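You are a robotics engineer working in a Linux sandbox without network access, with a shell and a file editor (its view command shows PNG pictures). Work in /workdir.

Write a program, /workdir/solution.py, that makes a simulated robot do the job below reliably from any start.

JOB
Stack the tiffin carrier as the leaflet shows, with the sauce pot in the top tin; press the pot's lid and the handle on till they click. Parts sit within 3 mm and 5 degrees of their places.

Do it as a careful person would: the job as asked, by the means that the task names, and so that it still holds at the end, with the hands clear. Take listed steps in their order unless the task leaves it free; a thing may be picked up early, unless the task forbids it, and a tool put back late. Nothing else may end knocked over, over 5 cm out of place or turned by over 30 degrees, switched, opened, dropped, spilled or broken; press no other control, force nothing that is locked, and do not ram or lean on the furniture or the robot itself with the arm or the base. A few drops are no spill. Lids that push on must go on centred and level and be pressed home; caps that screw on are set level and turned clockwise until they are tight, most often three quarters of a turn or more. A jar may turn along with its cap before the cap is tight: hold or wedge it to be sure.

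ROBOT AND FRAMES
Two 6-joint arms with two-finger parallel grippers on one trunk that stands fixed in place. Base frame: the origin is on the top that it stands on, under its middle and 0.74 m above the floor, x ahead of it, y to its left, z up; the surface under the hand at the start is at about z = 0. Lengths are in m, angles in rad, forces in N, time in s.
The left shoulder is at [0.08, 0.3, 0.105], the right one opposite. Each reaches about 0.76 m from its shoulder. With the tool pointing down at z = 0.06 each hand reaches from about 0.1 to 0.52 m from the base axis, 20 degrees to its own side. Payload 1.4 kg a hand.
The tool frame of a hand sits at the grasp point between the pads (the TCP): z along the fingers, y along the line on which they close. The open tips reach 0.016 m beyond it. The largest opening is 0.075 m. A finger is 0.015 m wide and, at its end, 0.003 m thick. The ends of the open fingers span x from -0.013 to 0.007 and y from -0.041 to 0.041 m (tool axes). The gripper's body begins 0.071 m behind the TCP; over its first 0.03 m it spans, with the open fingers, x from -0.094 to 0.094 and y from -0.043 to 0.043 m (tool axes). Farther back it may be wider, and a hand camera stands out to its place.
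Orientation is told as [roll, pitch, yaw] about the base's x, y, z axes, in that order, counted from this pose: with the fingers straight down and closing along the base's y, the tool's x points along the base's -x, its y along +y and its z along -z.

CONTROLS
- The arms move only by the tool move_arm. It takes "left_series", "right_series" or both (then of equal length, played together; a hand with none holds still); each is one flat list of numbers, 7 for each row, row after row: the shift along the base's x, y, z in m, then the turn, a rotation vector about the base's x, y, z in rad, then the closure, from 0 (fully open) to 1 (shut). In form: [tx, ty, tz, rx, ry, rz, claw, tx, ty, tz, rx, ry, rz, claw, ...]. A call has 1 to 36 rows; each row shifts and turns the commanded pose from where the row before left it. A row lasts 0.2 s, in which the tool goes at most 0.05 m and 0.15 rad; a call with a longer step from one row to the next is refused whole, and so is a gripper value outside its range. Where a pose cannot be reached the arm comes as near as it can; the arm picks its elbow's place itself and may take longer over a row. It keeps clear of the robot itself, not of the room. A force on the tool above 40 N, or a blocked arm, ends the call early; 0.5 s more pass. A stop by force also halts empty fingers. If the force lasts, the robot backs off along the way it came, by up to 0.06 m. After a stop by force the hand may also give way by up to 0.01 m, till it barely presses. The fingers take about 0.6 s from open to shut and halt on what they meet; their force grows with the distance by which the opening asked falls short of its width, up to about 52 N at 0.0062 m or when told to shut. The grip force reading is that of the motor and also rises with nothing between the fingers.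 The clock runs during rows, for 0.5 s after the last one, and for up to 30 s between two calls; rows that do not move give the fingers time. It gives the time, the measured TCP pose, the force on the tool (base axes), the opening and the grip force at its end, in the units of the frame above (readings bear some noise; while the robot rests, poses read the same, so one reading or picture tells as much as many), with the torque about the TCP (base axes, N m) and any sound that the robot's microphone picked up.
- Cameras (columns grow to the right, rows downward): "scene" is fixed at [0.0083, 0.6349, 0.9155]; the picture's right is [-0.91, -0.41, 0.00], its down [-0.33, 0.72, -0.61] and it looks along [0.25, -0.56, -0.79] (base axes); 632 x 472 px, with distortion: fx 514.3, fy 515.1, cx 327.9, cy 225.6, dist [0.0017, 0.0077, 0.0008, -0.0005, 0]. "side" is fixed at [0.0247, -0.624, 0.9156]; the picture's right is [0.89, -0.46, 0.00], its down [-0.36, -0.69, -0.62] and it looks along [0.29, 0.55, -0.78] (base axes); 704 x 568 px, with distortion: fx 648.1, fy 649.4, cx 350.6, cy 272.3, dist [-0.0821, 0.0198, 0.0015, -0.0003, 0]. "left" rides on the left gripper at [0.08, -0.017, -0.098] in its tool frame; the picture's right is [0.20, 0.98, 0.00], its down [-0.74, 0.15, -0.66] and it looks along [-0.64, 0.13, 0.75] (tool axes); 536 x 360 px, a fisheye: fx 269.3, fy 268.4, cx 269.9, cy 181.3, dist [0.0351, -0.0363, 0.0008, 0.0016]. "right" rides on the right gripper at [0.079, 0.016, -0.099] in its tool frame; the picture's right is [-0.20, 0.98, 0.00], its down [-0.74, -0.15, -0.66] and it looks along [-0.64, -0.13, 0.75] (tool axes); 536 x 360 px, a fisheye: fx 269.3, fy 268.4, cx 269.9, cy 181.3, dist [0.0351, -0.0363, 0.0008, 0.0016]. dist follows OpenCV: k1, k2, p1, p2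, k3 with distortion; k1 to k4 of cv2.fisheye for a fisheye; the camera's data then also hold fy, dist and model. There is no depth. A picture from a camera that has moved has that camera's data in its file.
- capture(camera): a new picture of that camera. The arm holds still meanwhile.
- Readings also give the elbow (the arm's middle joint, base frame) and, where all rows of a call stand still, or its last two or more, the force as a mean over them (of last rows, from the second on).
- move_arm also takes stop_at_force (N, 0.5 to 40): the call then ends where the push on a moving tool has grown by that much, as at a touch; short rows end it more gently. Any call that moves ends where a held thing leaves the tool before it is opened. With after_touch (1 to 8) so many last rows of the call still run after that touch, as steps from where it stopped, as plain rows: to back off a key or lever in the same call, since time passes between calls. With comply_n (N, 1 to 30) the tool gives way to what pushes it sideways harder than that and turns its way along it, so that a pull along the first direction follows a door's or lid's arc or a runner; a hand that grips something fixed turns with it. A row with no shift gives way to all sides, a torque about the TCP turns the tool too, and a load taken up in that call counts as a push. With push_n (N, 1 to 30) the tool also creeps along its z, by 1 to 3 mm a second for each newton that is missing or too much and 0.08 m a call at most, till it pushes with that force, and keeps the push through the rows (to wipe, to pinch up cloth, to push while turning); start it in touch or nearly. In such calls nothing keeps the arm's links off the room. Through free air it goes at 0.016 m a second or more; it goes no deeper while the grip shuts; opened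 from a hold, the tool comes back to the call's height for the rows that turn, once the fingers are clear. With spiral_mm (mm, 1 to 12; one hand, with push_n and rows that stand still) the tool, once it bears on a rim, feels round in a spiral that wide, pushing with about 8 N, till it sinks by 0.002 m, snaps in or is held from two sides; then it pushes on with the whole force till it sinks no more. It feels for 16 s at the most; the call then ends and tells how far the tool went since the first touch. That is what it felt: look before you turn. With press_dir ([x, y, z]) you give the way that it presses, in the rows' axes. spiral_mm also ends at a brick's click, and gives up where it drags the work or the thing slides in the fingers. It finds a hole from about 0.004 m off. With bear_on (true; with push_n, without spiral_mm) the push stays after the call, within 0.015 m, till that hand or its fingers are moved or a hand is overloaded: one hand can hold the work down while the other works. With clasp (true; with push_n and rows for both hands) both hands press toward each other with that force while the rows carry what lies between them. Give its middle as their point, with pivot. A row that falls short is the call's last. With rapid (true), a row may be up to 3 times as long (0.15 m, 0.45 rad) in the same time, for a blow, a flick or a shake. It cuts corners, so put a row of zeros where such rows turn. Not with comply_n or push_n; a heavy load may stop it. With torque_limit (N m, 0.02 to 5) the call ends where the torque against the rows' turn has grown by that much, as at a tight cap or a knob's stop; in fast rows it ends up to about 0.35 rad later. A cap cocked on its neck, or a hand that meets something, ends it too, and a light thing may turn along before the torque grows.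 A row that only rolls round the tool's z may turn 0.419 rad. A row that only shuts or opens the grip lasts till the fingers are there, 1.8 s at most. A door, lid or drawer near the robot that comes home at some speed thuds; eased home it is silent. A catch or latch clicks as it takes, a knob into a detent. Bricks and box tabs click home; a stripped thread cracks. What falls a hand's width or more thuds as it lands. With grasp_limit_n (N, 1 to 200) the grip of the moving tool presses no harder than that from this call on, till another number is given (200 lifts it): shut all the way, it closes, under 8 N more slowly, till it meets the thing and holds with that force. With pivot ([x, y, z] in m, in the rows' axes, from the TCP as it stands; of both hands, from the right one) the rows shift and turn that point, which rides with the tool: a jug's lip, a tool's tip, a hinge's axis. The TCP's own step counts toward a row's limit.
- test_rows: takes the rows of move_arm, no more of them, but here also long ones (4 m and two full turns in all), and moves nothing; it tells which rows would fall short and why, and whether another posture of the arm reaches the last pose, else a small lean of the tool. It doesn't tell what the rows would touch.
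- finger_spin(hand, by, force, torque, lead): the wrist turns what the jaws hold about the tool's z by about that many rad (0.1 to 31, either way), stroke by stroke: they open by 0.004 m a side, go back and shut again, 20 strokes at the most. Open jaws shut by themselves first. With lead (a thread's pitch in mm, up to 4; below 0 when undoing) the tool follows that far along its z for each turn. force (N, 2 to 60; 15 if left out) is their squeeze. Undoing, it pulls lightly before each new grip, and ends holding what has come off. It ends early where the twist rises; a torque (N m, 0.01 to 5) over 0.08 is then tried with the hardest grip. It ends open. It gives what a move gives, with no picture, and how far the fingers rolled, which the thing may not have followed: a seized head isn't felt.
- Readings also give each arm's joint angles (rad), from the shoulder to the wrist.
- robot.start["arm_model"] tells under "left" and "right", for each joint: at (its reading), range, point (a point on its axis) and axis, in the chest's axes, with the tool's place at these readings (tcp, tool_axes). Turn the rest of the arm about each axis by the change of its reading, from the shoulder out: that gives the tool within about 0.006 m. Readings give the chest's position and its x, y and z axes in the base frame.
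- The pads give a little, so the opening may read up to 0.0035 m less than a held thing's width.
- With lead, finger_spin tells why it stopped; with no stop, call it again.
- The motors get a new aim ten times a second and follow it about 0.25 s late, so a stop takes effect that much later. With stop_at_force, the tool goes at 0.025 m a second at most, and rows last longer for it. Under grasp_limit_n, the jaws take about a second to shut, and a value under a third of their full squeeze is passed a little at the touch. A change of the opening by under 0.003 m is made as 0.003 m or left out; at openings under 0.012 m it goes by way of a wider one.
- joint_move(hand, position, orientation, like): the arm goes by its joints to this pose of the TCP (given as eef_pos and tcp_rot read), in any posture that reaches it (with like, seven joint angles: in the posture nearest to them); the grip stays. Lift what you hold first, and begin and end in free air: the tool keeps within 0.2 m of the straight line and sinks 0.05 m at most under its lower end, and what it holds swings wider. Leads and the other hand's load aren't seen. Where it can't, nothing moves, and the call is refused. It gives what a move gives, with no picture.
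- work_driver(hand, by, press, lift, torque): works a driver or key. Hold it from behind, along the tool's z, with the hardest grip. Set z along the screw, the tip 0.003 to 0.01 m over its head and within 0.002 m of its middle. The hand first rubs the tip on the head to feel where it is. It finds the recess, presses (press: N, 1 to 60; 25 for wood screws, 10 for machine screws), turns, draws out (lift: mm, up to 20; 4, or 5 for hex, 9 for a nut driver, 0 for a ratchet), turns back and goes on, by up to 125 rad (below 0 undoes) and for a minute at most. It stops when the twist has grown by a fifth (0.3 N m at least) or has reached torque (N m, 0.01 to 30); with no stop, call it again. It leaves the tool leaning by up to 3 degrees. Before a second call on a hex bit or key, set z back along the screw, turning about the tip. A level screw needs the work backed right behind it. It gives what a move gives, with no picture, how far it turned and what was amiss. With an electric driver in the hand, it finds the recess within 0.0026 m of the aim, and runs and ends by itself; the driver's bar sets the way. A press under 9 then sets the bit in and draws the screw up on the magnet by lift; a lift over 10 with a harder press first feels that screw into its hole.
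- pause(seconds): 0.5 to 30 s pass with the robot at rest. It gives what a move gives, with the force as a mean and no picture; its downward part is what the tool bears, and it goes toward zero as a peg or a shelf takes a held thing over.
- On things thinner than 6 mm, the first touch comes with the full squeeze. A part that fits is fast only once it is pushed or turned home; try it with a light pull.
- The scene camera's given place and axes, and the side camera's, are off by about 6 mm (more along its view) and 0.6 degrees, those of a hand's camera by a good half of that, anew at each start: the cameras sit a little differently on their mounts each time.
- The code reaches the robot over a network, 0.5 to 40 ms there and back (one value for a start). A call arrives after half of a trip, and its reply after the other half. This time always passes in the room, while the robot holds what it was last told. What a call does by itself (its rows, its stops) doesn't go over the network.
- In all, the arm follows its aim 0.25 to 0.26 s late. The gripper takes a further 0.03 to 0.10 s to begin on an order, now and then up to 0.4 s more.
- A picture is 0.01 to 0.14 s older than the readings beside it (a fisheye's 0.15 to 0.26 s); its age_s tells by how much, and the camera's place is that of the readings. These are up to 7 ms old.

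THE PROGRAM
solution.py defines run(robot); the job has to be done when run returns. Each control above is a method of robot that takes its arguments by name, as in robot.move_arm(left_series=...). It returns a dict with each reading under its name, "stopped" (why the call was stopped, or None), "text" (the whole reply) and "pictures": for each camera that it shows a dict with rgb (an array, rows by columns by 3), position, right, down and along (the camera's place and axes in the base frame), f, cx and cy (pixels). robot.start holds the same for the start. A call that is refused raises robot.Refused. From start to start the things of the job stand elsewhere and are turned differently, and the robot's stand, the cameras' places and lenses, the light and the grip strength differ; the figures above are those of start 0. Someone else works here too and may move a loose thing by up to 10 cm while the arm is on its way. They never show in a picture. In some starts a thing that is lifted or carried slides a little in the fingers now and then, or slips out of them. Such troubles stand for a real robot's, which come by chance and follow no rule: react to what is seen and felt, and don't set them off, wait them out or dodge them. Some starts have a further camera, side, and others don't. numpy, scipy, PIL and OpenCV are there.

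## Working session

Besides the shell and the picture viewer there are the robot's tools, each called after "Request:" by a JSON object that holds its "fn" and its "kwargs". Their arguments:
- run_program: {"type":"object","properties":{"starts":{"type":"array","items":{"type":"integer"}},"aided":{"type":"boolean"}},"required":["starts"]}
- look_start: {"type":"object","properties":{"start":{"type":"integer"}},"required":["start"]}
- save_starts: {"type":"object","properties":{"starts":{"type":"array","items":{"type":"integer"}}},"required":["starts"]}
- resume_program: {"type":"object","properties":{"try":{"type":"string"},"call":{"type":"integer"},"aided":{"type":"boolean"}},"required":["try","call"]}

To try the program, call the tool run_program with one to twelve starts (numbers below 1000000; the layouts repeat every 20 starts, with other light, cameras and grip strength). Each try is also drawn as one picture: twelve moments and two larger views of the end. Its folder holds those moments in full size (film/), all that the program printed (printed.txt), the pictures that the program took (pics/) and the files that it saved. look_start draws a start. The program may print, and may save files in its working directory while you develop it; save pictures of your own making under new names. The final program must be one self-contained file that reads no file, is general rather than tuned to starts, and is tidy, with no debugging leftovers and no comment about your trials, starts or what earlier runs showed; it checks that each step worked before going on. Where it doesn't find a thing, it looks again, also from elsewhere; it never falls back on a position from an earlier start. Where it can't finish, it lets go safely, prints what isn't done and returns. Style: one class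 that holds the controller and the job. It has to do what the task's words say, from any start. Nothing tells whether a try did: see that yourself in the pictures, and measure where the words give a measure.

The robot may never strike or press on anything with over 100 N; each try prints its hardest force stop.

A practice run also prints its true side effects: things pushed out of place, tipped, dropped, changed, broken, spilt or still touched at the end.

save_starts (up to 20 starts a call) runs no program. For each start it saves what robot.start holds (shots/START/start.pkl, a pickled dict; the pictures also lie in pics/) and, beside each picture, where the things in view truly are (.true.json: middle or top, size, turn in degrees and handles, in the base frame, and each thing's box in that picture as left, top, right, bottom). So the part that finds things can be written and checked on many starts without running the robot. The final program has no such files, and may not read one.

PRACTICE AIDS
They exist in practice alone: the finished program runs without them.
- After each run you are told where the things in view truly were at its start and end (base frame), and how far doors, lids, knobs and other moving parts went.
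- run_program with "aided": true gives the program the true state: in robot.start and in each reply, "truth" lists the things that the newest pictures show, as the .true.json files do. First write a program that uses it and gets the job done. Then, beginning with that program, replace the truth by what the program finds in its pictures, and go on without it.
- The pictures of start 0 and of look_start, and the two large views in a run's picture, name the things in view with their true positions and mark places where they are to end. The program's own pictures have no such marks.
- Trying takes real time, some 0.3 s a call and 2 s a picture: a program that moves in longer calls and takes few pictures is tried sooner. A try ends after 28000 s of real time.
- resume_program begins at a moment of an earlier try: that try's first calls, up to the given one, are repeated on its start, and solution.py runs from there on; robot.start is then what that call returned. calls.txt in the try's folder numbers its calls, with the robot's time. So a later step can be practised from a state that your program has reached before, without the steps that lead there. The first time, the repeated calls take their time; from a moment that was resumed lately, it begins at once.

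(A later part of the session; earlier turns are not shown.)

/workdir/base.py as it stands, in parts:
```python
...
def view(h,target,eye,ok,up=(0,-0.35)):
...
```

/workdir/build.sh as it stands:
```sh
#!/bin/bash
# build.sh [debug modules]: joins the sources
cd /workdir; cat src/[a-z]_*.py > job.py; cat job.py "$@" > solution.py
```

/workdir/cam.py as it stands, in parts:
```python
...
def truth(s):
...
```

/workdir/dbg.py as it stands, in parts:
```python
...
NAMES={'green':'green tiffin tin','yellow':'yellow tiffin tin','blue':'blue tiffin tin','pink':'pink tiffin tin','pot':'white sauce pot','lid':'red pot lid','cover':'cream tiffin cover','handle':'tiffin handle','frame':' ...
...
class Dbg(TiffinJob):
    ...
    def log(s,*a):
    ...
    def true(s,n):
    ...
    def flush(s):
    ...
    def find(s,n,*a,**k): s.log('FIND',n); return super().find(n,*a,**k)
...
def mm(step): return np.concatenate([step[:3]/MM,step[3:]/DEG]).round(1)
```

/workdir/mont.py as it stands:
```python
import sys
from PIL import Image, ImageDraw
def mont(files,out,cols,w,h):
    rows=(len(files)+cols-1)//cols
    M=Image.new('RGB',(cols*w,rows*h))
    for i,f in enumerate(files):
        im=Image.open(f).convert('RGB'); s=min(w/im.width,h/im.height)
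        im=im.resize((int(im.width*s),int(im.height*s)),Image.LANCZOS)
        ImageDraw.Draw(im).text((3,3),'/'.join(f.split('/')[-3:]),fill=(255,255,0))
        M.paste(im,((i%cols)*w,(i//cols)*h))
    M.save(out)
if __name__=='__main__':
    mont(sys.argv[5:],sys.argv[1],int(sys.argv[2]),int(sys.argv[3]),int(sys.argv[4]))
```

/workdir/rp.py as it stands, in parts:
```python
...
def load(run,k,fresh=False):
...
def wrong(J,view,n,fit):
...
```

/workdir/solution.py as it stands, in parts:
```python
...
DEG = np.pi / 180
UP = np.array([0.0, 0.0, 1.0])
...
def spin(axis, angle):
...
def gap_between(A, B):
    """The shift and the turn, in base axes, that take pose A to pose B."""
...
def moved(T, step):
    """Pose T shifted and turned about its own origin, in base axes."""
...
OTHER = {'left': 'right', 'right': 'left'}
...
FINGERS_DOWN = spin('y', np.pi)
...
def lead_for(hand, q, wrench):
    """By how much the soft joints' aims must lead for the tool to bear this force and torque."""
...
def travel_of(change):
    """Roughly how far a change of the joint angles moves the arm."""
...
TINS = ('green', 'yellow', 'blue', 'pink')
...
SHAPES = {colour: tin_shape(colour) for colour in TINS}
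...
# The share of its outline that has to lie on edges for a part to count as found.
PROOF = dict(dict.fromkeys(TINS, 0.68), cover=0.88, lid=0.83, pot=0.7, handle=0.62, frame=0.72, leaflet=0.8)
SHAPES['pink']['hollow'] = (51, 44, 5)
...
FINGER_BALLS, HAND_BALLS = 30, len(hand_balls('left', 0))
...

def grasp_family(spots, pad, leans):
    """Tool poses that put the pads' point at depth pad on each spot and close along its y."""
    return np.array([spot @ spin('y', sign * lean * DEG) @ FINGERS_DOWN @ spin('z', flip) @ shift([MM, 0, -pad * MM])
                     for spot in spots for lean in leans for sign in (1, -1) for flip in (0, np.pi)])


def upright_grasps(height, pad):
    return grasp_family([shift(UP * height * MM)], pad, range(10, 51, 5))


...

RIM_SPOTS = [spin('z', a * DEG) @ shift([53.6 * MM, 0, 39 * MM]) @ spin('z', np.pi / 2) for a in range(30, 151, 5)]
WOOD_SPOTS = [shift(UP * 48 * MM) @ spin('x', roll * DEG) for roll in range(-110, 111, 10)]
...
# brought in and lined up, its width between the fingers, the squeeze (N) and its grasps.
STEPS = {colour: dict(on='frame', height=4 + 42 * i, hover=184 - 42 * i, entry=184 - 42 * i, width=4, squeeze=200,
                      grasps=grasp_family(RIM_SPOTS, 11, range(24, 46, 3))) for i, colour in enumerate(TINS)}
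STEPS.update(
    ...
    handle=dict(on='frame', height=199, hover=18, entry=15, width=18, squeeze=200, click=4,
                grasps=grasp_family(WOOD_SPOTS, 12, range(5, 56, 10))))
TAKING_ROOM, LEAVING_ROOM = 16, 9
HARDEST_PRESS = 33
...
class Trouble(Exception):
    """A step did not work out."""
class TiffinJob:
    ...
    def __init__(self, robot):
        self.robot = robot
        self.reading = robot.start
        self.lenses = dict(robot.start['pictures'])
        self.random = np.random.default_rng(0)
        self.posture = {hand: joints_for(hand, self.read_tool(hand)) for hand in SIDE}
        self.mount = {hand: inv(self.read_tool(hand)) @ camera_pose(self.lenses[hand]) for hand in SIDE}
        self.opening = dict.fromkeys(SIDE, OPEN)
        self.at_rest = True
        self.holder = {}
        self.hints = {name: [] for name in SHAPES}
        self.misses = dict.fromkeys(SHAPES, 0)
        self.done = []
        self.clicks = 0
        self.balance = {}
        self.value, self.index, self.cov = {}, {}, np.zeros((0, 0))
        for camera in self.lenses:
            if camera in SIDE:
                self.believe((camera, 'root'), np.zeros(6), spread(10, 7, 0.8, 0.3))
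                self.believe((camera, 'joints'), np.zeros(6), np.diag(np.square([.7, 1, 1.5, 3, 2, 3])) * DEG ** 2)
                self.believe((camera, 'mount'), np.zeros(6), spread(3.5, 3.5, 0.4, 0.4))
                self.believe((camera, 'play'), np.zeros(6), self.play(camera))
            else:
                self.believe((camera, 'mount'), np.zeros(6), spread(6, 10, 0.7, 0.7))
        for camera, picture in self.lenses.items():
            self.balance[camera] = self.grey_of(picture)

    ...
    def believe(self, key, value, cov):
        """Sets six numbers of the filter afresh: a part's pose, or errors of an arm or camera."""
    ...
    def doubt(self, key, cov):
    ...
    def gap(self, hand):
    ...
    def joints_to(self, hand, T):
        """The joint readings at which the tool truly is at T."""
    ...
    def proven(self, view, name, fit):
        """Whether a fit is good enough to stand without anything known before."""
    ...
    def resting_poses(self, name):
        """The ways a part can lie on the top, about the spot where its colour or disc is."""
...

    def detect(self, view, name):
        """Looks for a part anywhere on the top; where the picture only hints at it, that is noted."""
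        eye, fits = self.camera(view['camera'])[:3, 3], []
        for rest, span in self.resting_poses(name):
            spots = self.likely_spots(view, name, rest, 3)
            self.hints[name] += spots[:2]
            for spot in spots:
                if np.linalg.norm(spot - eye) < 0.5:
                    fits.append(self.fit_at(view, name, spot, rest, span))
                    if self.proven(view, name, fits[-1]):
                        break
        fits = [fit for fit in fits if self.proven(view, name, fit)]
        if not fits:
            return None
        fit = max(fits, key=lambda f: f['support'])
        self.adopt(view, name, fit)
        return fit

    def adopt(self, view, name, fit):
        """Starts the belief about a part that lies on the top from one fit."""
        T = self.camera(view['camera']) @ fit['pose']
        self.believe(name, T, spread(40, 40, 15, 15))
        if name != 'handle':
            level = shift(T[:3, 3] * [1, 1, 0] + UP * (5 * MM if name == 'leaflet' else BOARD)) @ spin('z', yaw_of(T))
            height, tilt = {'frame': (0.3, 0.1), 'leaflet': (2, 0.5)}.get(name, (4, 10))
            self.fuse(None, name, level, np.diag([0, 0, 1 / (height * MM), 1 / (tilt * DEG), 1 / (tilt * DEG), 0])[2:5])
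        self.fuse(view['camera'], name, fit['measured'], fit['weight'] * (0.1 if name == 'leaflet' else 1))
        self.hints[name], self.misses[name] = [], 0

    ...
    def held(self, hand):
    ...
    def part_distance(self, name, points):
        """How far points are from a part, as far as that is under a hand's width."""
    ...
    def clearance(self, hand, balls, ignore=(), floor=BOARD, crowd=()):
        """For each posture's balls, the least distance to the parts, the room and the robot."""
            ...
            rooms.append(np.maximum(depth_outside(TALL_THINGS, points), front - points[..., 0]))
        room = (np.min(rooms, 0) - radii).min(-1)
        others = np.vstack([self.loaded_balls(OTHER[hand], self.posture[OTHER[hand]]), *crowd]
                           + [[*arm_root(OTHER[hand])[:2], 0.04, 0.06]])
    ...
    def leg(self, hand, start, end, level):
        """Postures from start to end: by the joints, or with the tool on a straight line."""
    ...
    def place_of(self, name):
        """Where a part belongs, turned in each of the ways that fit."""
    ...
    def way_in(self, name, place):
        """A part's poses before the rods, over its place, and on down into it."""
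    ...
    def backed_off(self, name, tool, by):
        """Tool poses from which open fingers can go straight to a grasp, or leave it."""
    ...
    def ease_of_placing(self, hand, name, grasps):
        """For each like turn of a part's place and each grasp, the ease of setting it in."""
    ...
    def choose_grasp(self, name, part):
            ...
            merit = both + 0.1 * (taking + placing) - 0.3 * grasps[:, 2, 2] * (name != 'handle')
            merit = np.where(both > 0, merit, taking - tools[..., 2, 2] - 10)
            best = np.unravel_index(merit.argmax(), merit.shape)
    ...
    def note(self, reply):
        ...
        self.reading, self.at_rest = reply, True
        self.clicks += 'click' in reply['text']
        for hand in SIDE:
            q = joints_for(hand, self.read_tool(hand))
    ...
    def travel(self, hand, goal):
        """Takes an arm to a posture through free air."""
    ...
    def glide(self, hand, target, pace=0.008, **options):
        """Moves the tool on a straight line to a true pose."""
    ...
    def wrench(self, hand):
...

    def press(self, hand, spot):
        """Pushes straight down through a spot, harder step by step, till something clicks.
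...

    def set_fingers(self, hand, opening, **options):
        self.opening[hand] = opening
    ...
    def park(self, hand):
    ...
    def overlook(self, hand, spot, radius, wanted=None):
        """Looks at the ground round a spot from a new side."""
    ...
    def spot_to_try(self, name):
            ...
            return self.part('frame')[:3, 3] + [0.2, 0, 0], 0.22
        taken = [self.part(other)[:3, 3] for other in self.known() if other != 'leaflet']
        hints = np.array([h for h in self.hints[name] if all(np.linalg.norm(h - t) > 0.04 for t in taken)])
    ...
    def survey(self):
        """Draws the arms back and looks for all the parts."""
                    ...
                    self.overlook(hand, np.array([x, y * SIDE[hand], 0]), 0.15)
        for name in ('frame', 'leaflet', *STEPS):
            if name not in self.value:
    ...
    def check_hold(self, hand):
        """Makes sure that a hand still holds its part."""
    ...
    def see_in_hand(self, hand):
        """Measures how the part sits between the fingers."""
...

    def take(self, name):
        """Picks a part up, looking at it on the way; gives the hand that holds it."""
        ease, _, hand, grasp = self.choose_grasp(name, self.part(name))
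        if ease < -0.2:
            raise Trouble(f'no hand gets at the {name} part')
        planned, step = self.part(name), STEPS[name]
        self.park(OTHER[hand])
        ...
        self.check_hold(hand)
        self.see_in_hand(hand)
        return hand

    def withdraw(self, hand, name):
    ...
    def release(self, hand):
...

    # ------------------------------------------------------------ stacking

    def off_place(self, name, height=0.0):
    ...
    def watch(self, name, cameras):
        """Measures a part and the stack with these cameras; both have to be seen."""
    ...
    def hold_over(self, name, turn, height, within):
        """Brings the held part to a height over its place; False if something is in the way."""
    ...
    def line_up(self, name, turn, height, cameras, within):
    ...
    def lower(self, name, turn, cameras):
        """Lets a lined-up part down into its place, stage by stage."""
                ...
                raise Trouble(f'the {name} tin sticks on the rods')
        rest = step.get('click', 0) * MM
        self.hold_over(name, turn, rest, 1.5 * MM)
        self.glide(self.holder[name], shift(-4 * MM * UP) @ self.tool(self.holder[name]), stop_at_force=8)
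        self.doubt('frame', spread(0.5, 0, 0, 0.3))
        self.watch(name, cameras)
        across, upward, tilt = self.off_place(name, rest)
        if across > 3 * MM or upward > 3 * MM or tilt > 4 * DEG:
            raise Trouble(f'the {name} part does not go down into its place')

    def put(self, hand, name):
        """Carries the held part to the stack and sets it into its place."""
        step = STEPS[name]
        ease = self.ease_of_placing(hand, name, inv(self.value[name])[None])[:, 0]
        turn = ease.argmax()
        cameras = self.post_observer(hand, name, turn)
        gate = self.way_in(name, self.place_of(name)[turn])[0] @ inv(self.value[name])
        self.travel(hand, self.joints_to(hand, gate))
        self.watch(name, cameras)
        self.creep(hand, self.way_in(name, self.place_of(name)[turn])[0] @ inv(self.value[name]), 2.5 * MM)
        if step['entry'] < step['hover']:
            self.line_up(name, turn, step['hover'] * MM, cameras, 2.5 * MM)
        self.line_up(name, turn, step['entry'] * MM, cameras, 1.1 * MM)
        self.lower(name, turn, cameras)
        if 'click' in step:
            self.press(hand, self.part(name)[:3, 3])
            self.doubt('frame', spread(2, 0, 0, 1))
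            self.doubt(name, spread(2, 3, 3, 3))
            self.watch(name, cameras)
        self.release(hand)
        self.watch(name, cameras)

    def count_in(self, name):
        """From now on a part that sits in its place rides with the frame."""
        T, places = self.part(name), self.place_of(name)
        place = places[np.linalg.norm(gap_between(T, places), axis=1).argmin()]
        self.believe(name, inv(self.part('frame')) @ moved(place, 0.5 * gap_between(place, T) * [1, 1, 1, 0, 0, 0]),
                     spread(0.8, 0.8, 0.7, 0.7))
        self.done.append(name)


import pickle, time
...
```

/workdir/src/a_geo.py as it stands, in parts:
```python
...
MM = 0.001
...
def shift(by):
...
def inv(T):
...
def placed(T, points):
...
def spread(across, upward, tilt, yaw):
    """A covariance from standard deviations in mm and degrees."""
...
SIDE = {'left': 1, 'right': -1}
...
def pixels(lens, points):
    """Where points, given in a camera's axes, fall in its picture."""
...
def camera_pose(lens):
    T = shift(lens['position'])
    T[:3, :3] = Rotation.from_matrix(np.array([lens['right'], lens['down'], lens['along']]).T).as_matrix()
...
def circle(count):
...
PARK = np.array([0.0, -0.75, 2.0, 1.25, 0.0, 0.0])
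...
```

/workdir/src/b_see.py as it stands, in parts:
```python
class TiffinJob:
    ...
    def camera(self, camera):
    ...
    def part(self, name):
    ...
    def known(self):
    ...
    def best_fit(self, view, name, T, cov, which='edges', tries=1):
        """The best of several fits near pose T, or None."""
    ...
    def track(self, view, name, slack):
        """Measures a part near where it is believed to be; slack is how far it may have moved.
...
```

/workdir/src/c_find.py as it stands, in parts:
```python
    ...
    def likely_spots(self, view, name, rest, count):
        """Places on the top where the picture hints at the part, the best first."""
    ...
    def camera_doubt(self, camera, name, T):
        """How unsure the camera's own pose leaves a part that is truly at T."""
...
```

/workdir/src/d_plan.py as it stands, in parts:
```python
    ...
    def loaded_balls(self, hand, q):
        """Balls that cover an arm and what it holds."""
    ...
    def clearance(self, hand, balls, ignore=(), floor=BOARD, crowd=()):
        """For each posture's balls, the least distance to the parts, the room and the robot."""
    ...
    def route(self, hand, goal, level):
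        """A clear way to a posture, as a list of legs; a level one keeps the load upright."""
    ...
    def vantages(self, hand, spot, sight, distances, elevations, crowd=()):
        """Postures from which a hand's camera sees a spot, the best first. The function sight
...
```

View /workdir/v/m.png

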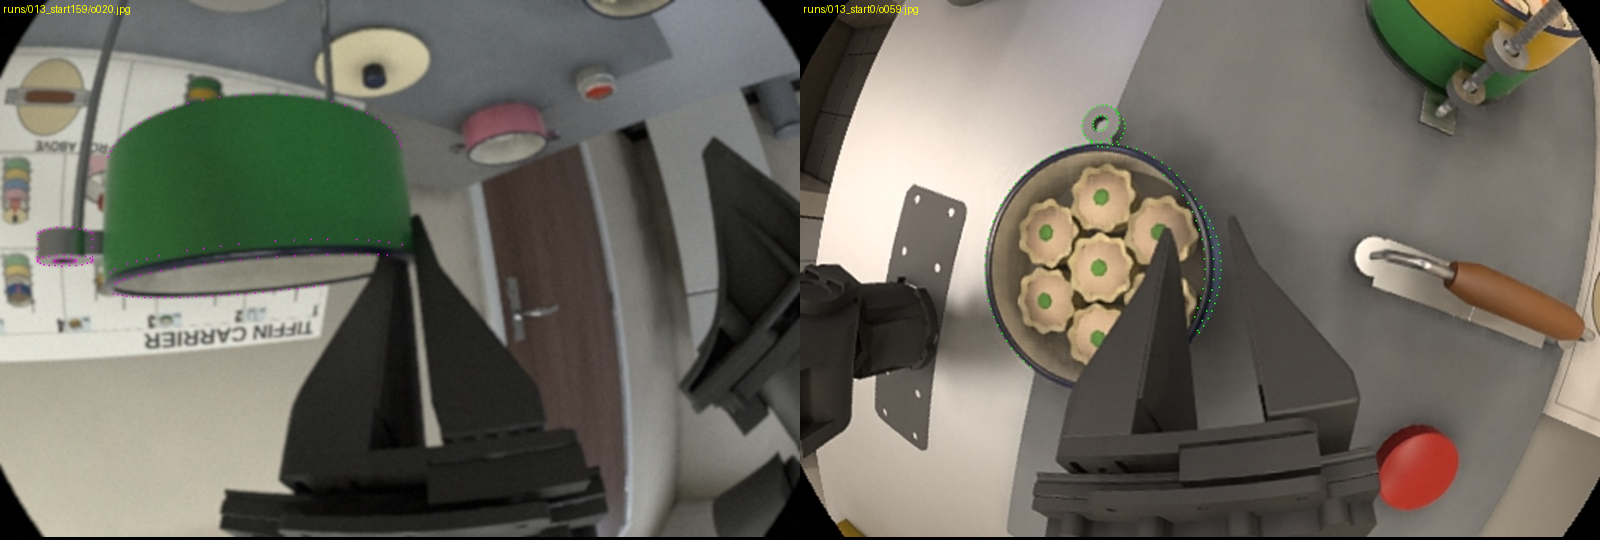

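```bash
cd /workdir && export OMP_NUM_THREADS=1 && cat > t.py <<'E'
from rp import *
import glob
ims=[]
for run in ['runs/013_start0','runs/013_start159']+sorted(glob.glob('runs/008_*')):
  fs=sorted(glob.glob(run+'/s0*.pkl')); best={}
  for f in fs:
    s=pickle.load(open(f,'rb'))
    if s['cam'] not in SIDE: continue
    J,_=None,None
    for n in ('blue','yellow','green'):
      if n in s['state']['value'] and n not in s['state']['holder'] and n not in s['state'].get('done',[]):
        T=s['state']['value'][n]; e=inv(T)[:3]@np.r_[s['pic']['position'],1]; uv=pixels(s['pic'],placed(inv(camera_pose(s['pic'])),T[None,:3,3]))[0]
        sc=e[2]/np.linalg.norm(e)-np.linalg.norm(e)*1.5
        if 60<uv[0]<470 and 40<uv[1]<200 and sc>best.get(n,(-9,))[0]: best[n]=(sc,int(f[-7:-4]))
  for n,(sc,k) in best.items():
    if sc<0.3: continue
    J,v=load(run,k); f=J.track(v,n,spread(4,2,3,4))
    if not f: continue
    g=np.stack(np.meshgrid(np.linspace(-80,80,260),np.linspace(65,-65,211),[35.]),-1)[:,:,0]*MM
    im=cv2.remap(v['rgb'],pixels(v,placed(f['pose'],g)).astype(np.float32),None,cv2.INTER_CUBIC)
    for r in (40,45,50): cv2.circle(im,(130,105),int(r*260/160),(255,0,0),1)
    e=inv(f['pose'])[:3,3]*1e3
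    cv2.putText(im,'%s %d eye %d %d %d'%(run[-4:],k,*e),(2,12),0,.42,(255,255,0),1); ims.append(im)
print(len(ims)); ims=ims[:18]; ims+= [0*ims[0]]*(-len(ims)%6)
cv2.imwrite('v/m.png',np.vstack([np.hstack(ims[i:i+6]) for i in range(0,len(ims),6)])[...,::-1])
E
python3 t.py
```

```text
4
```

View /workdir/v/m.png

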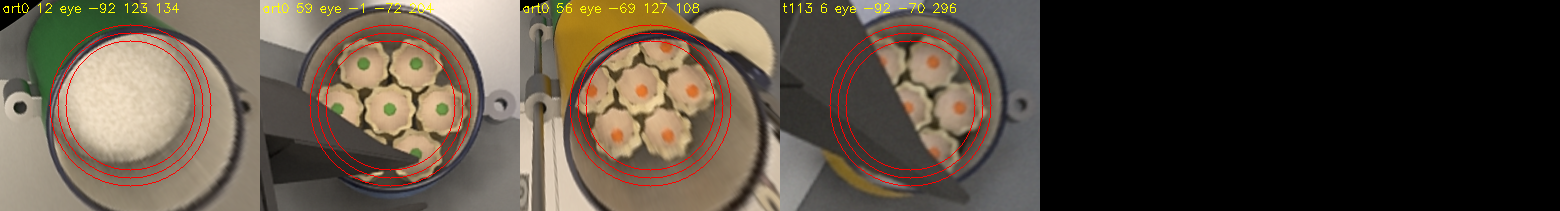

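```bash
cd /workdir && grep -e FIND -e NEW -e PIC runs/013_start159/log.txt | cut -c1-60| sed 's/  */ /g; s/\[[0-9|]*\]//' | tr '\n' ';'; cd runs/013_start159; python3 ../../mont.py ../../v/m.png 4 400 270 o003.jpg o004.jpg o005.jpg o006.jpg o007.jpg o008.jpg o009.jpg o010.jpg o011.jpg o012.jpg o015.jpg o016.jpg
```

```text
 PIC 1 scene; PIC 2 side; PIC 3 left; NEW cover sup 0.97 sh 0.97 e[0.7 6.1 0.1] t1/0; PIC 4 left; NEW blue sup 0.76 sh 0.72 e[3.5 1.3 2.5] y1.4 t; NEW frame sup 0.91 sh 0.71 e[ 3.6 4.3 -0.5] y0; NEW leaflet sup 0.84 sh 0.61 ; PIC 5 right; NEW green sup 0.85 sh 0.79 e[-7.4 1. 0.2] y-; NEW lid sup 0.92 sh 1.00 e[-7.1 0.5 -2. ] t1/0; NEW handle sup 0.74 sh 0.76 e[ 0.2 3.5 -3.1] y; PIC 6 right; FIND yellow; PIC 7 left; NEW yellow sup 0.78 sh 0.80 e[-4.6 1.8 0.4] y; FIND pink; PIC 8 right; PIC 9 scene; PIC 10 side; PIC 11 right; FIND pot; PIC 12 right; PIC 13 scene; PIC 14 side; PIC 15 right; FIND green; PIC 16 right; PIC 17 right; PIC 18 right; PIC 19 right; PIC 20 right;
```

View /workdir/v/m.png

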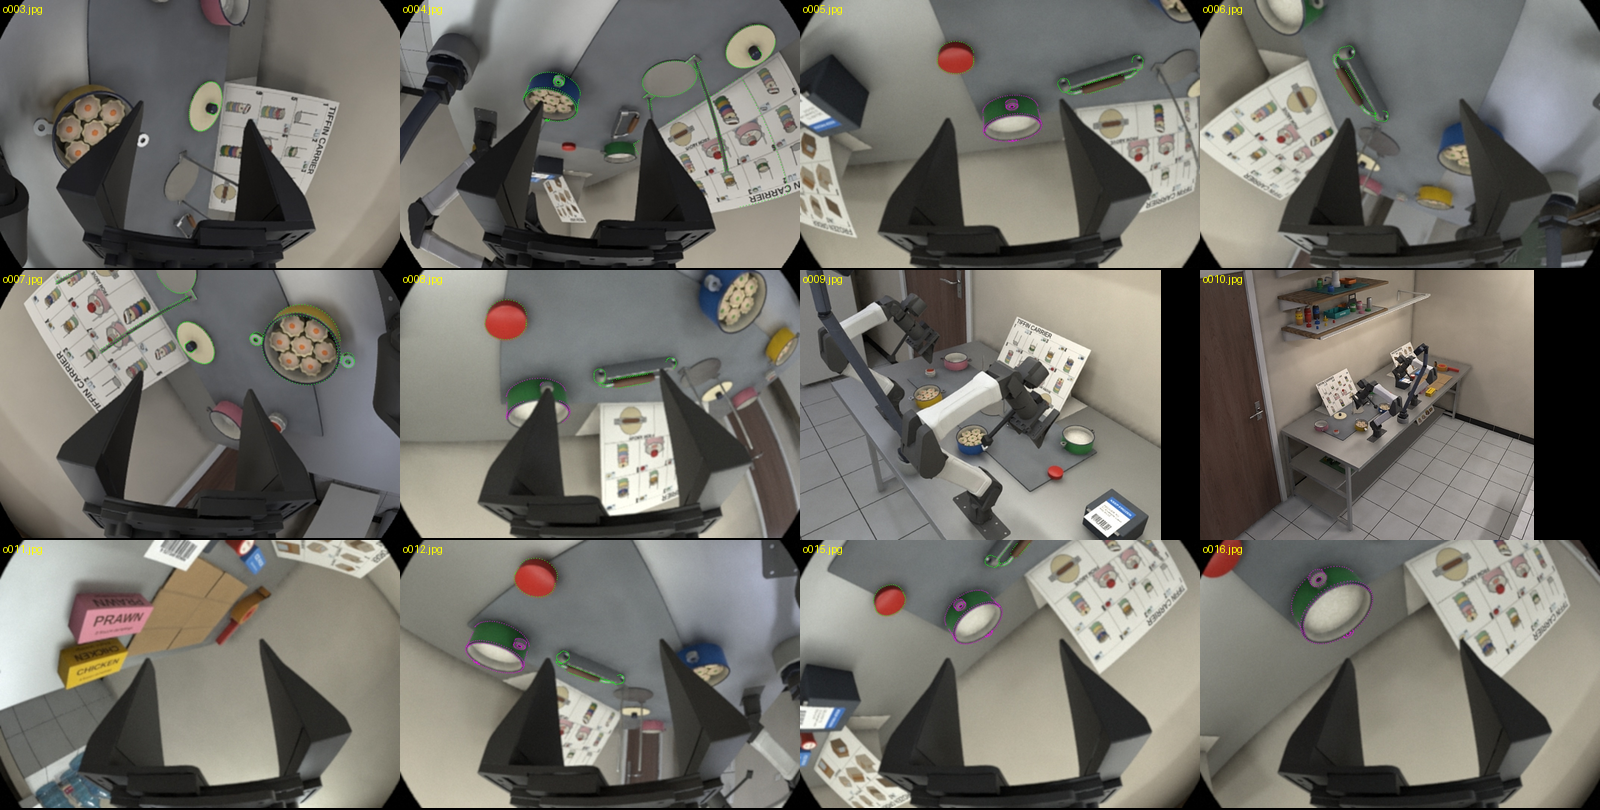

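```bash
cd /workdir && export OMP_NUM_THREADS=1 && cat > t.py <<'E'
from rp import *
np.set_printoptions(precision=3,suppress=True,linewidth=160)
J,v=load('runs/013_start159',10)
print(J.posture, J.known())
for k in (9,10):
  K,v=load('runs/013_start159',k); print([ (n,np.round(J.likely_spots(v,n,np.eye(4),3),2).tolist()) for n in ('pink','pot')])
V=J.vantages('left',np.array([.478,.494,0.02]),lambda:0,(0.23,0.33),(35,62)); print(len(V))
q=np.array([J.posture['left'],PARK]+V[:3]); b=J.loaded_balls('left',q); print(J.clearance('left',b,floor=.05))
for g in V[:3]:
  try: print(len(J.route('left',g,False)))
  except Trouble as e: print(e)
print(J.part('leaflet'),J.part('frame')[:3,3])
E
python3 t.py
```

```text
{'left': array([-0.005, -0.752,  2.003,  1.252, -0.006, -0.012]), 'right': array([ 0.004, -0.748,  2.007,  1.236, -0.005, -0.004])} ['green', 'yellow', 'blue', 'handle', 'frame', 'leaflet', 'lid', 'cover']
[('pink', [[0.48, 0.5, 0.01], [0.5, 0.47, 0.01], [0.46, 0.48, 0.01]]), ('pot', [[0.33, -0.34, 0.01], [0.35, -0.31, 0.01], [0.35, 0.5, 0.01]])]
[('pink', [[0.49, 0.48, 0.01], [0.1, -0.57, 0.01], [0.47, 0.5, 0.01]]), ('pot', [[0.34, 0.47, 0.01]])]
0
[0.017 0.017]
[[ 1.    -0.019 -0.     0.542]
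 [ 0.019  1.    -0.    -0.005]
 [ 0.     0.     1.     0.005]
 [ 0.     0.     0.     1.   ]] [0.404 0.104 0.008]
```

```bash
cd /workdir && export OMP_NUM_THREADS=1 && cat > t.py <<'E'
from rp import *
import glob
out=[]
for run in ['runs/013_start0','runs/013_start159']+sorted(glob.glob('runs/008_*')):
  row=[]
  for f in sorted(glob.glob(run+'/s0*.pkl'))[:8]:
    J,v=load(run,int(f[-7:-4]))
    J.done=[]
    t=J.truth.get(NAMES['frame'])
    if not t or NAMES['leaflet'] not in J.truth: continue
    J.value.pop('leaflet',None)
    back=inv(J.camera(v['camera'])); fr=t['centre']; fits=[]
    for dx, dy in itertools.product((0.11, 0.16), (-0.08, 0, 0.08)):
      T = shift([fr[0] + dx, fr[1] + dy, 5 * MM]); wide = J.camera_doubt(v['camera'], 'leaflet', T) + spread(22, 2, 0.5, 4)
      fit = J.best_fit(v, 'leaflet', back @ T, wide, tries=2)
      if fit and fit['support']>.75 and fit['share']>.5: fits.append(fit)
    if fits:
      b=max(fits,key=lambda f:f['support']); row.append('%s %.2f/%.2f e%.0f'%(v['camera'][:2],b['support'],b['share'],wrong(J,v,'leaflet',b)[0]*1e3))
  print(run[-8:],row)
E
python3 t.py
```

```text
3_start0 ['sc 0.99/1.00 e12', 'si 0.99/1.00 e17', 'le 0.94/0.80 e15', 'sc 0.99/1.00 e12', 'si 0.99/1.00 e17']
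start159 []
start113 ['sc 0.97/1.00 e11', 'si 0.97/0.96 e17']
start136 ['sc 0.99/1.00 e14', 'si 0.99/1.00 e15', 'ri 0.98/0.52 e18']
_start14 ['sc 0.92/0.75 e13', 'si 0.99/1.00 e9', 'le 0.95/0.52 e27']
start159 ['ri 0.99/0.80 e37']
_start23 ['le 0.83/0.60 e116', 'ri 0.98/0.53 e16']
_start46 ['le 0.97/0.53 e69']
_start68 ['sc 0.97/0.91 e16', 'si 0.98/1.00 e10', 'le 0.99/0.75 e9', 'le 0.95/0.74 e3', 'ri 0.97/0.67 e36']
_start90 ['sc 0.99/1.00 e14', 'si 0.99/1.00 e8', 'le 0.97/0.65 e10', 'le 0.95/0.53 e4', 'ri 0.91/0.55 e13']
```

```bash
cd /workdir && cat > ed.py <<'E'
def sub(f,a,b):
    f='src/'+f+'.py'; s=open(f).read(); assert s.count(a)==1,(f,a,s.count(a)); open(f,'w').write(s.replace(a,b))
def between(f,a,b,new):
    f='src/'+f+'.py'; s=open(f).read(); i=s.index(a); j=s.index(b,i) if b else len(s); open(f,'w').write(s[:i]+new+s[j:])
E
python3 - <<'E'
from ed import *
sub('a_geo',"leaflet=0.8)","leaflet=0.9)")
between('a_geo',"def grasp_family","def upright_grasps",'''def grasp_family(spots, pad, leans, heel_down=25):
    """Tool poses that put the pads' point at depth pad on each spot and close along its y.
    The fingers' wide heels may lean downward only by so many degrees."""
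    return np.array([spot @ spin('z', flip) @ spin('y', lean * DEG) @ FINGERS_DOWN @ shift([MM, 0, -pad * MM])
                     for spot in spots for flip in (0, np.pi)
                     for lean in [-lean for lean in leans] + [lean for lean in leans if lean <= heel_down]])


''')
sub('a_geo',"shift([53.6 * MM, 0, 39 * MM])","shift([53.6 * MM, 0, 39.5 * MM])")
sub('a_geo',"range(24, 46, 3))","range(24, 46, 3), 0)")
sub('a_geo',"range(5, 56, 10))","range(5, 56, 10), 45)")
sub('a_geo',"height=4 + 42 * i, hover=184 - 42 * i, entry=184 - 42 * i","height=4 + 41 * i, hover=184 - 41 * i, entry=184 - 41 * i")
sub('a_geo',"TAKING_ROOM, LEAVING_ROOM = 16, 9","TAKING_ROOM, LEAVING_ROOM = 14, 9")
sub('b_see',"        self.clicks = 0\n","        self.clicked = set()\n        self.setbacks = 0\n")
sub('d_plan',"        room = (np.min(rooms, 0) - radii).min(-1)\n","        room = np.delete(np.min(rooms, 0) - radii, HAND_BALLS, 1).min(-1)\n")
sub('d_plan',"            merit = np.where(both > 0","            merit += self.random.normal(size=merit.shape) * 0.03 * min(self.setbacks, 3)\n            merit = np.where(both > 0")
sub('e_move',"        self.clicks += 'click' in reply['text']\n","        if 'click' in reply['text']:\n            self.clicked.add(self.next_part())\n")
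between('e_move',"    def press(","    def set_fingers",'''    def touch_down(self, hand, steps):
        """Lowers the tool little by little till what it holds stands on something."""
        free = self.wrench(hand)[2]
        for _ in range(steps):
            self.glide(hand, shift(-3 * MM * UP) @ self.tool(hand))
            if self.wrench(hand)[2] - free > 2.5:
                return

    def press(self, hand, name):
        """Pushes straight down through the middle of a part, harder step by step, till it clicks.
        The joints' aims are led so that no force goes sideways."""
        start = aim = self.posture[hand]
        free, felt = self.wrench(hand), np.zeros(6)
        push = np.concatenate([UP, np.cross((self.part(name) - self.tool(hand))[:3, 3], UP)])
        for force in np.linspace(0, HARDEST_PRESS, 8)[1:]:
            if name in self.clicked or travel_of(self.posture[hand] - start) > 0.04:
                break
            last, aim = aim, aim + lead_for(hand, self.posture[hand], force * push - felt)
            self.follow(hand, [self.leg(hand, last, aim, False)], 0.006)
            felt = force * push + (self.wrench(hand) - free - force * push) * (0.7 if force > 8 else 0)
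        self.follow(hand, [self.leg(hand, aim, start, False)], 0.012)

''')
between('f_look',"        taken = [","        close = ",'''        middle = self.part('frame')[1, 3] if 'frame' in self.value else 0.05
        taken = [self.part(other)[:3, 3] for other in self.known() if other != 'leaflet']
        hints = np.array([hint for hint in self.hints[name] if abs(hint[1] - middle) < 0.54
                          and all(np.linalg.norm(hint - spot) > 0.06 for spot in taken)])
        if not len(hints):
            return self.random.uniform([0.22, middle - 0.44, 0], [0.5, middle + 0.44, 0]), 0.13
''')
between('f_look',"        for name in ('frame', 'leaflet', *STEPS):",None,'''        if 'frame' not in self.value:
            self.find('frame')
        for hand in SIDE:
            self.tie_to_frame(hand)
        for name in ('leaflet', *STEPS):
            if name not in self.value:
                with contextlib.suppress(Trouble):
                    self.find(name, 5)

    def tie_to_frame(self, hand):
        """Shows the frame to a hand's camera, which calibrates that arm for work at the stack."""
        for _ in range(4):
            if 'frame' not in self.value:
                self.find('frame')
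            with contextlib.suppress(Trouble):
                if self.overlook(hand, self.part('frame')[:3, 3], 0.08, 'frame').get('frame'):
                    return
''')
sub('c_find',"        fits = [fit for fit in fits if self.proven(view, name, fit)]\n","""        if name == self.next_part() and 'frame' in self.value:
            fits += self.fits_on_stack(view, name)
        fits = [fit for fit in fits if self.proven(view, name, fit)]
""")
sub('c_find',"    def detect(self",'''    def fits_on_stack(self, view, name):
        """Fits of a part that may have come to rest in or over its place."""
        place = inv(self.camera(view['camera'])) @ self.place_of(name)[0]
        heights = range(0, STEPS[name]['entry'], 16) if self.setbacks else []
        return [self.best_fit(view, name, place @ shift(UP * height * MM), spread(3 if name in TINS else 9, 7, 5, 2), tries=2)
                for height in heights]

    def detect(self''')
sub('c_find',"        if name != 'handle':\n            level","        if name != 'handle' and T[2, 3] < 0.035:\n            level")
sub('c_find','"""Starts the belief about a part that lies on the top from one fit."""','"""Starts the belief about a part from one fit."""')
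between('g_job',"    def take(self","        planned, step",'''    def take(self, name):
        """Picks a part up, looking at it on the way."""
        ease, _, hand, grasp = self.choose_grasp(name, self.part(name))
        if ease < -0.2:
            raise Trouble(f'no hand gets at the {name} part')
''')
sub('g_job',"        self.see_in_hand(hand)\n        return hand\n","        self.see_in_hand(hand)\n")
sub('g_job',"    # ------------------------------------------------------------ stacking\n",'''    def set_down(self, hand):
        """Lays the held part on a free spot of the board, turned so that it is easy to take again."""
        name, draw, count = self.held(hand), self.random, 1500
        rests = np.array([rest @ turn for rest, _ in self.resting_poses(name) for turn in spin('z', [0, np.pi])])
        spots = self.part('frame')[:3, 3] + draw.uniform([-0.11, -0.35, 0], [0.06, 0.35, 0], (count, 3))
        poses = shift(spots) @ spin('z', draw.uniform(0, 2 * np.pi, count)) @ draw.choice(rests, count)
        skin, tools = placed(poses, SHAPES[name]['skin']), poses @ inv(self.value[name])
        room = np.min([self.part_distance(other, skin).min(-1) for other in self.known() if other != name], 0)
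        ease = self.ease(hand, name, np.array([shift(UP * 0.055) @ tools, self.backed_off(name, tools, 0.024), tools]),
                         LEAVING_ROOM)
        poses = poses[(room > 0.025) & (ease > 0.25)][:10]
        if not len(poses):
            raise Trouble(f'there is no spot to set the {name} part down')
        tool = max(poses, key=lambda T: self.choose_grasp(name, T)[1]) @ inv(self.value[name])
        self.park(OTHER[hand])
        self.travel(hand, self.joints_to(hand, shift(UP * 0.055) @ tool))
        self.creep(hand, shift(UP * 0.008) @ tool, 2 * MM, 4)
        self.touch_down(hand, 9)
        self.release(hand)

    # ------------------------------------------------------------ stacking

    def next_part(self):
        return next((name for name in STEPS if name not in self.done), None)

    def at_stack(self, name):
        """Whether a part is in or right over its place."""
        if name not in self.value or 'frame' not in self.value:
            return False
        return np.linalg.norm((self.part(name) - self.part('frame'))[:2, 3]) < 0.035

    def seated(self, name):
        across, upward, tilt = self.off_place(name)
        return across < 2.8 * MM and abs(upward) < 2.8 * MM and tilt < 4.5 * DEG
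''')
between('g_job',"        rest = step.get('click', 0) * MM\n",None,'''        rest = step.get('click', 0) * MM
        self.hold_over(name, turn, rest + MM, 1.5 * MM)
        self.touch_down(self.holder[name], 3)
        self.doubt('frame', spread(0.5, 0, 0, 0.3))
        self.watch(name, cameras)
        across, upward, tilt = self.off_place(name, rest)
        if across > 3 * MM or upward > 3 * MM or tilt > 4 * DEG:
            raise Trouble(f'the {name} part does not go down into its place')

    def lift_off(self, hand, name):
        """Draws the held part up from its place and out from over the stack."""
        places = self.place_of(name)
        turn = np.linalg.norm(gap_between(self.part(name), places), axis=1).argmin()
        for height in np.arange(self.off_place(name)[1] + 0.03, STEPS[name]['hover'] * MM, 0.03):
            self.hold_over(name, turn, height, 3 * MM)
        for T in self.way_in(name, places[turn])[1::-1]:
            self.creep(hand, T @ inv(self.value[name]), 2.5 * MM)

    def put(self, hand, name):
        """Carries the held part to the stack and sets it into its place."""
        step = STEPS[name]
        ease = self.ease_of_placing(hand, name, inv(self.value[name])[None])[:, 0]
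        turn = ease.argmax()
        if ease[turn] < -0.15:
            self.set_down(hand)
            return
        cameras = self.post_observer(hand, name, turn)
        gate = self.way_in(name, self.place_of(name)[turn])[0] @ inv(self.value[name])
        self.travel(hand, self.joints_to(hand, gate))
        self.watch(name, cameras)
        self.creep(hand, self.way_in(name, self.place_of(name)[turn])[0] @ inv(self.value[name]), 2.5 * MM)
        if step['entry'] < step['hover']:
            self.line_up(name, turn, step['hover'] * MM, cameras, 2.5 * MM)
        self.line_up(name, turn, step['entry'] * MM, cameras, 1.2 * MM)
        self.lower(name, turn, cameras)
        if 'click' in step:
            self.press(hand, name)
            self.doubt('frame', spread(2, 0, 0, 1))
            self.doubt(name, spread(2, 3, 3, 3))
            self.watch(name, cameras)
        self.release(hand)
        self.watch(name, cameras)

    def count_in(self, name):
        """From now on a part that sits in its place rides with the frame."""
        T, places = self.part(name), self.place_of(name)
        place = places[np.linalg.norm(gap_between(T, places), axis=1).argmin()]
        between = moved(place, gap_between(place, T) * [0.5, 0.5, 0.3, 0, 0, 0])
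        self.believe(name, inv(self.part('frame')) @ between, spread(0.8, 0.8, 0.7, 0.7))
        self.done.append(name)

    def try_to_stack(self, name):
        """Goes on with a part from wherever it is now."""
        if name not in self.holder:
            self.find(name)
            if self.at_stack(name) and self.seated(name) and ('click' not in STEPS[name] or name in self.clicked):
                return self.count_in(name)
            self.take(name)
        hand = self.holder[name]
        self.check_hold(hand)
        if self.at_stack(name):
            self.lift_off(hand, name)
        if self.setbacks:
            self.see_in_hand(hand)
            self.tie_to_frame(OTHER[hand])
        self.put(hand, name)
        if self.at_stack(name) and self.seated(name) and ('click' not in STEPS[name] or name in self.clicked):
            self.count_in(name)

    def stack(self, name):
        """Sets one part into its place, beginning again after any trouble."""
        reason = f'the {name} part does not sit right'
        for self.setbacks in range(8):
            try:
                self.try_to_stack(name)
            except Trouble as trouble:
                reason = trouble
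            if name in self.done:
                return
        raise Trouble(reason)
''')
E
cat > x1.py <<'E'
class X(Dbg):
    def off_place(s,n,h=0.):
        r=super().off_place(n,h); t=s.true(n); s.log('  off %s h%.0f: %.1f %.1f t%.1f'%(n,h/MM,r[0]/MM,r[1]/MM,r[2]/DEG),*[s.force(x) for x in s.holder.values()],t and t[:3],s.true('frame')[:2]); return r
    def choose_grasp(s,n,p):
        r=super().choose_grasp(n,p); s.log('GRASP',n,r[2],'take %.2f both %.2f'%r[:2],'lean %.0f'%(np.arccos(-r[3][2,2])/DEG)); return r
    def set_fingers(s,h,o,**k):
        super().set_fingers(h,o,**k)
        if o==0: s.log('  GAP %.4f force %.0f'%(s.gap(h),s.reading[h+'_finger_force']),s.force(h))
    def creep(s,h,t,w,*a,**k):
        n=s.robot.n; r=super().creep(h,t,w,*a,**k); s.log('  creep' if r else 'BLOCKED',s.robot.n-n,mm(gap_between(s.tool(h),t)),s.force(h)); return r
    def follow(s,h,l,p,**k):
        r=super().follow(h,l,p,**k)
        if getattr(s,'pressing',0): s.log('  push',s.wrench(h).round(1),(s.tool(h)[:3,3]/MM).round(1),l[0][-1].round(2),s.clicked)
        return r
    def press(s,h,p):
        s.pressing=1; r=super().press(h,p); s.pressing=0; s.log('PRESS',s.clicked); return r
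    def post_observer(s,*a):
        r=super().post_observer(*a); s.log('OBS',r); return r
    def set_down(s,h): s.log('SETDOWN'); return super().set_down(h)
    def count_in(s,n): s.log('DONE',n,s.true(n)); return super().count_in(n)
    def try_to_stack(s,n):
        try: return super().try_to_stack(n)
        except Trouble as e: s.log('TROUBLE',e); raise
def run(robot):
    J=X(robot)
    try:
        J.survey()
        for name in STEPS: J.stack(name)
        for h in SIDE: J.park(h)
    finally:
        J.flush()
E
./build.sh dbg.py x1.py && python3 -c "
from solution import *
g=STEPS['green']['grasps']; print(len(g), g[:,2,0].max(), {n:len(STEPS[n]['grasps']) for n in STEPS})"; sed -n 1,30p ptest.py
```

```text
400 -0.4067366430758003 {'green': 400, 'yellow': 400, 'blue': 400, 'pink': 400, 'pot': 26, 'lid': 26, 'cover': 26, 'handle': 506}
import sys,pickle,types,json,time,glob
from job import *
from otest import NAMES,MID
def load(i,rng=None):
    st=pickle.load(open('shots/%d/start.pkl'%i,'rb')); J=TiffinJob(types.SimpleNamespace(start=st))
    tr={}
    for f in glob.glob('shots/%d/pics/*.true.json'%i):
        d=json.load(open(f)); d=d['things'] if isinstance(d,dict) else d
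        for t in d: tr[t['name']]=t
    for n,full in NAMES.items():
        t=tr[full]; c=np.array(t['centre'],float); yaw=t['yaw']*DEG
        if n=='leaflet': T=shift(c)@spin('z',yaw+np.pi/2)@shift(-np.array([96.5,0,128])*MM)
        elif n=='handle' and t['tilt']>50:
            T=shift(c)@spin('z',yaw)@spin('x',(95 if rng is None or rng.random()<.5 else -95)*DEG)@shift([0,0,-.0285])
        else: T=shift(c)@spin('z',yaw)@shift([0,0,-MID.get(n,22.5)*MM])
        J.believe(n,T,spread(1,1,1,1))
    J.posture={h:PARK.copy() for h in SIDE}
    return J
def desc(J,n,g):
    T=J.part(n)@g; lean=np.arccos(-g[2,2])/DEG
    return 'lean%2.0f'%lean
if __name__=='__main__':
    rng=np.random.default_rng(int(sys.argv[1]))
    for i in range(20):
        J=load(i,rng); out=[]; t0=time.time()
        for n in STEPS:
            e,h,g=J.choose_grasp(n); out.append('%s %s%5.2f %s'%(n[:2],h[0].upper(),e,desc(J,n,g)[4:]))
            J.value[n]=J.place_of(n)[0]
        print('%2d'%i,'|'.join(out),'%.0fs'%(time.time()-t0))
```

```bash
cd /workdir && export OMP_NUM_THREADS=1 && sed -i "s/e,h,g=J.choose_grasp(n); out.append('%s %s%5.2f %s'%(n\[:2\],h\[0\].upper(),e,desc(J,n,g)\[4:\]))/e0,e,h,g=J.choose_grasp(n,J.part(n)); out.append('%s%5.2f %s'%(h[0].upper(),e,desc(J,n,g)[4:])+(' (%.2f)'%e0 if e<=0 else ''))/" ptest.py && python3 ptest.py 1
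```

```text
 0 R 0.97 33|R 0.98 33|L 0.43 45|L 0.97 30|L 0.49 25|R 0.44 25|L 0.96 30|R 0.88 55 4s
 1 R 0.93 42|L 0.90 30|L 0.91 30|L 0.94 30|L 0.48 25|L 0.42 25|L 0.96 25|L 0.93 90 3s
 2 R 0.97 33|R 0.97 33|R 0.92 33|L 0.96 33|L 0.39 30|R 0.42 30|L 0.96 30|R 0.41 55 3s
 3 R 0.91 42|L 0.07 24|L 0.92 33|L 0.94 27|L 0.48 25|L 0.29 40|L 0.96 25|R 0.93 90 3s
 4 R 0.95 42|L 0.90 30|L 0.95 33|L 0.94 27|L 0.48 25|L 0.29 40|L 0.96 25|L 0.77 57 3s
 5 R 0.94 33|L 0.96 33|R 0.93 33|L 0.93 33|L 0.39 30|R 0.42 30|L 0.96 30|R 0.41 55 3s
 6 R 0.95 42|L 0.94 30|L 0.96 33|L 0.96 27|L 0.48 25|R 0.27 40|L 0.96 25|R 0.86 90 3s
 7 R 0.98 42|L 0.92 30|L 0.95 36|L 0.97 27|L 0.48 25|R 0.27 40|L 0.96 25|L 0.77 57 3s
 8 R 0.95 36|R 0.98 42|R 0.97 33|L 0.93 30|L 0.58 20|R 0.44 25|L 0.96 25|R 0.88 100 3s
 9 R 0.97 33|R 0.80 45|R 0.97 33|L 0.95 33|L 0.39 30|R 0.42 30|L 0.96 30|R 0.89 90 3s
10 R 0.96 39|L 0.96 30|L 0.96 33|L 0.93 33|L 0.48 25|R 0.40 35|L 0.96 30|L 0.70 56 3s
11 R 0.95 36|R 0.94 36|L 0.96 33|L 0.94 27|L 0.58 20|R 0.44 25|L 0.96 25|R 0.93 55 3s
12 R 0.98 36|L 0.95 39|L 0.95 39|L 0.92 27|L 0.58 20|R 0.40 35|L 0.96 25|R 0.85 55 3s
13 R 0.98 36|L 0.91 30|L 0.98 36|L 0.94 30|L 0.48 25|R 0.40 35|L 0.96 30|L 0.70 56 3s
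14 R 0.98 39|L 0.91 36|L 0.98 36|L 0.97 33|L 0.39 30|R 0.42 30|L 0.96 30|R 0.89 90 3s
15 R 0.96 39|L 0.92 33|R 0.95 33|L 0.97 33|L 0.39 30|R 0.42 30|L 0.96 30|R 0.41 55 3s
16 R 0.98 36|L 0.95 33|R 0.95 33|L 0.97 33|L 0.39 30|R 0.42 30|L 0.96 30|R-11.40 90 (0.87) 3s
17 R 0.97 33|L 0.96 33|L 0.97 33|L 0.97 33|L 0.39 30|R 0.42 30|L 0.96 30|L 0.77 82 3s
18 R 0.98 36|L 0.92 30|L 0.93 33|L 0.96 30|L 0.48 25|R 0.40 35|L 0.96 30|L 0.70 56 3s
19 R 0.95 42|L 0.94 33|R 0.98 42|L 0.97 27|L 0.48 25|R 0.27 40|L 0.96 25|R 0.80 80 3s
```

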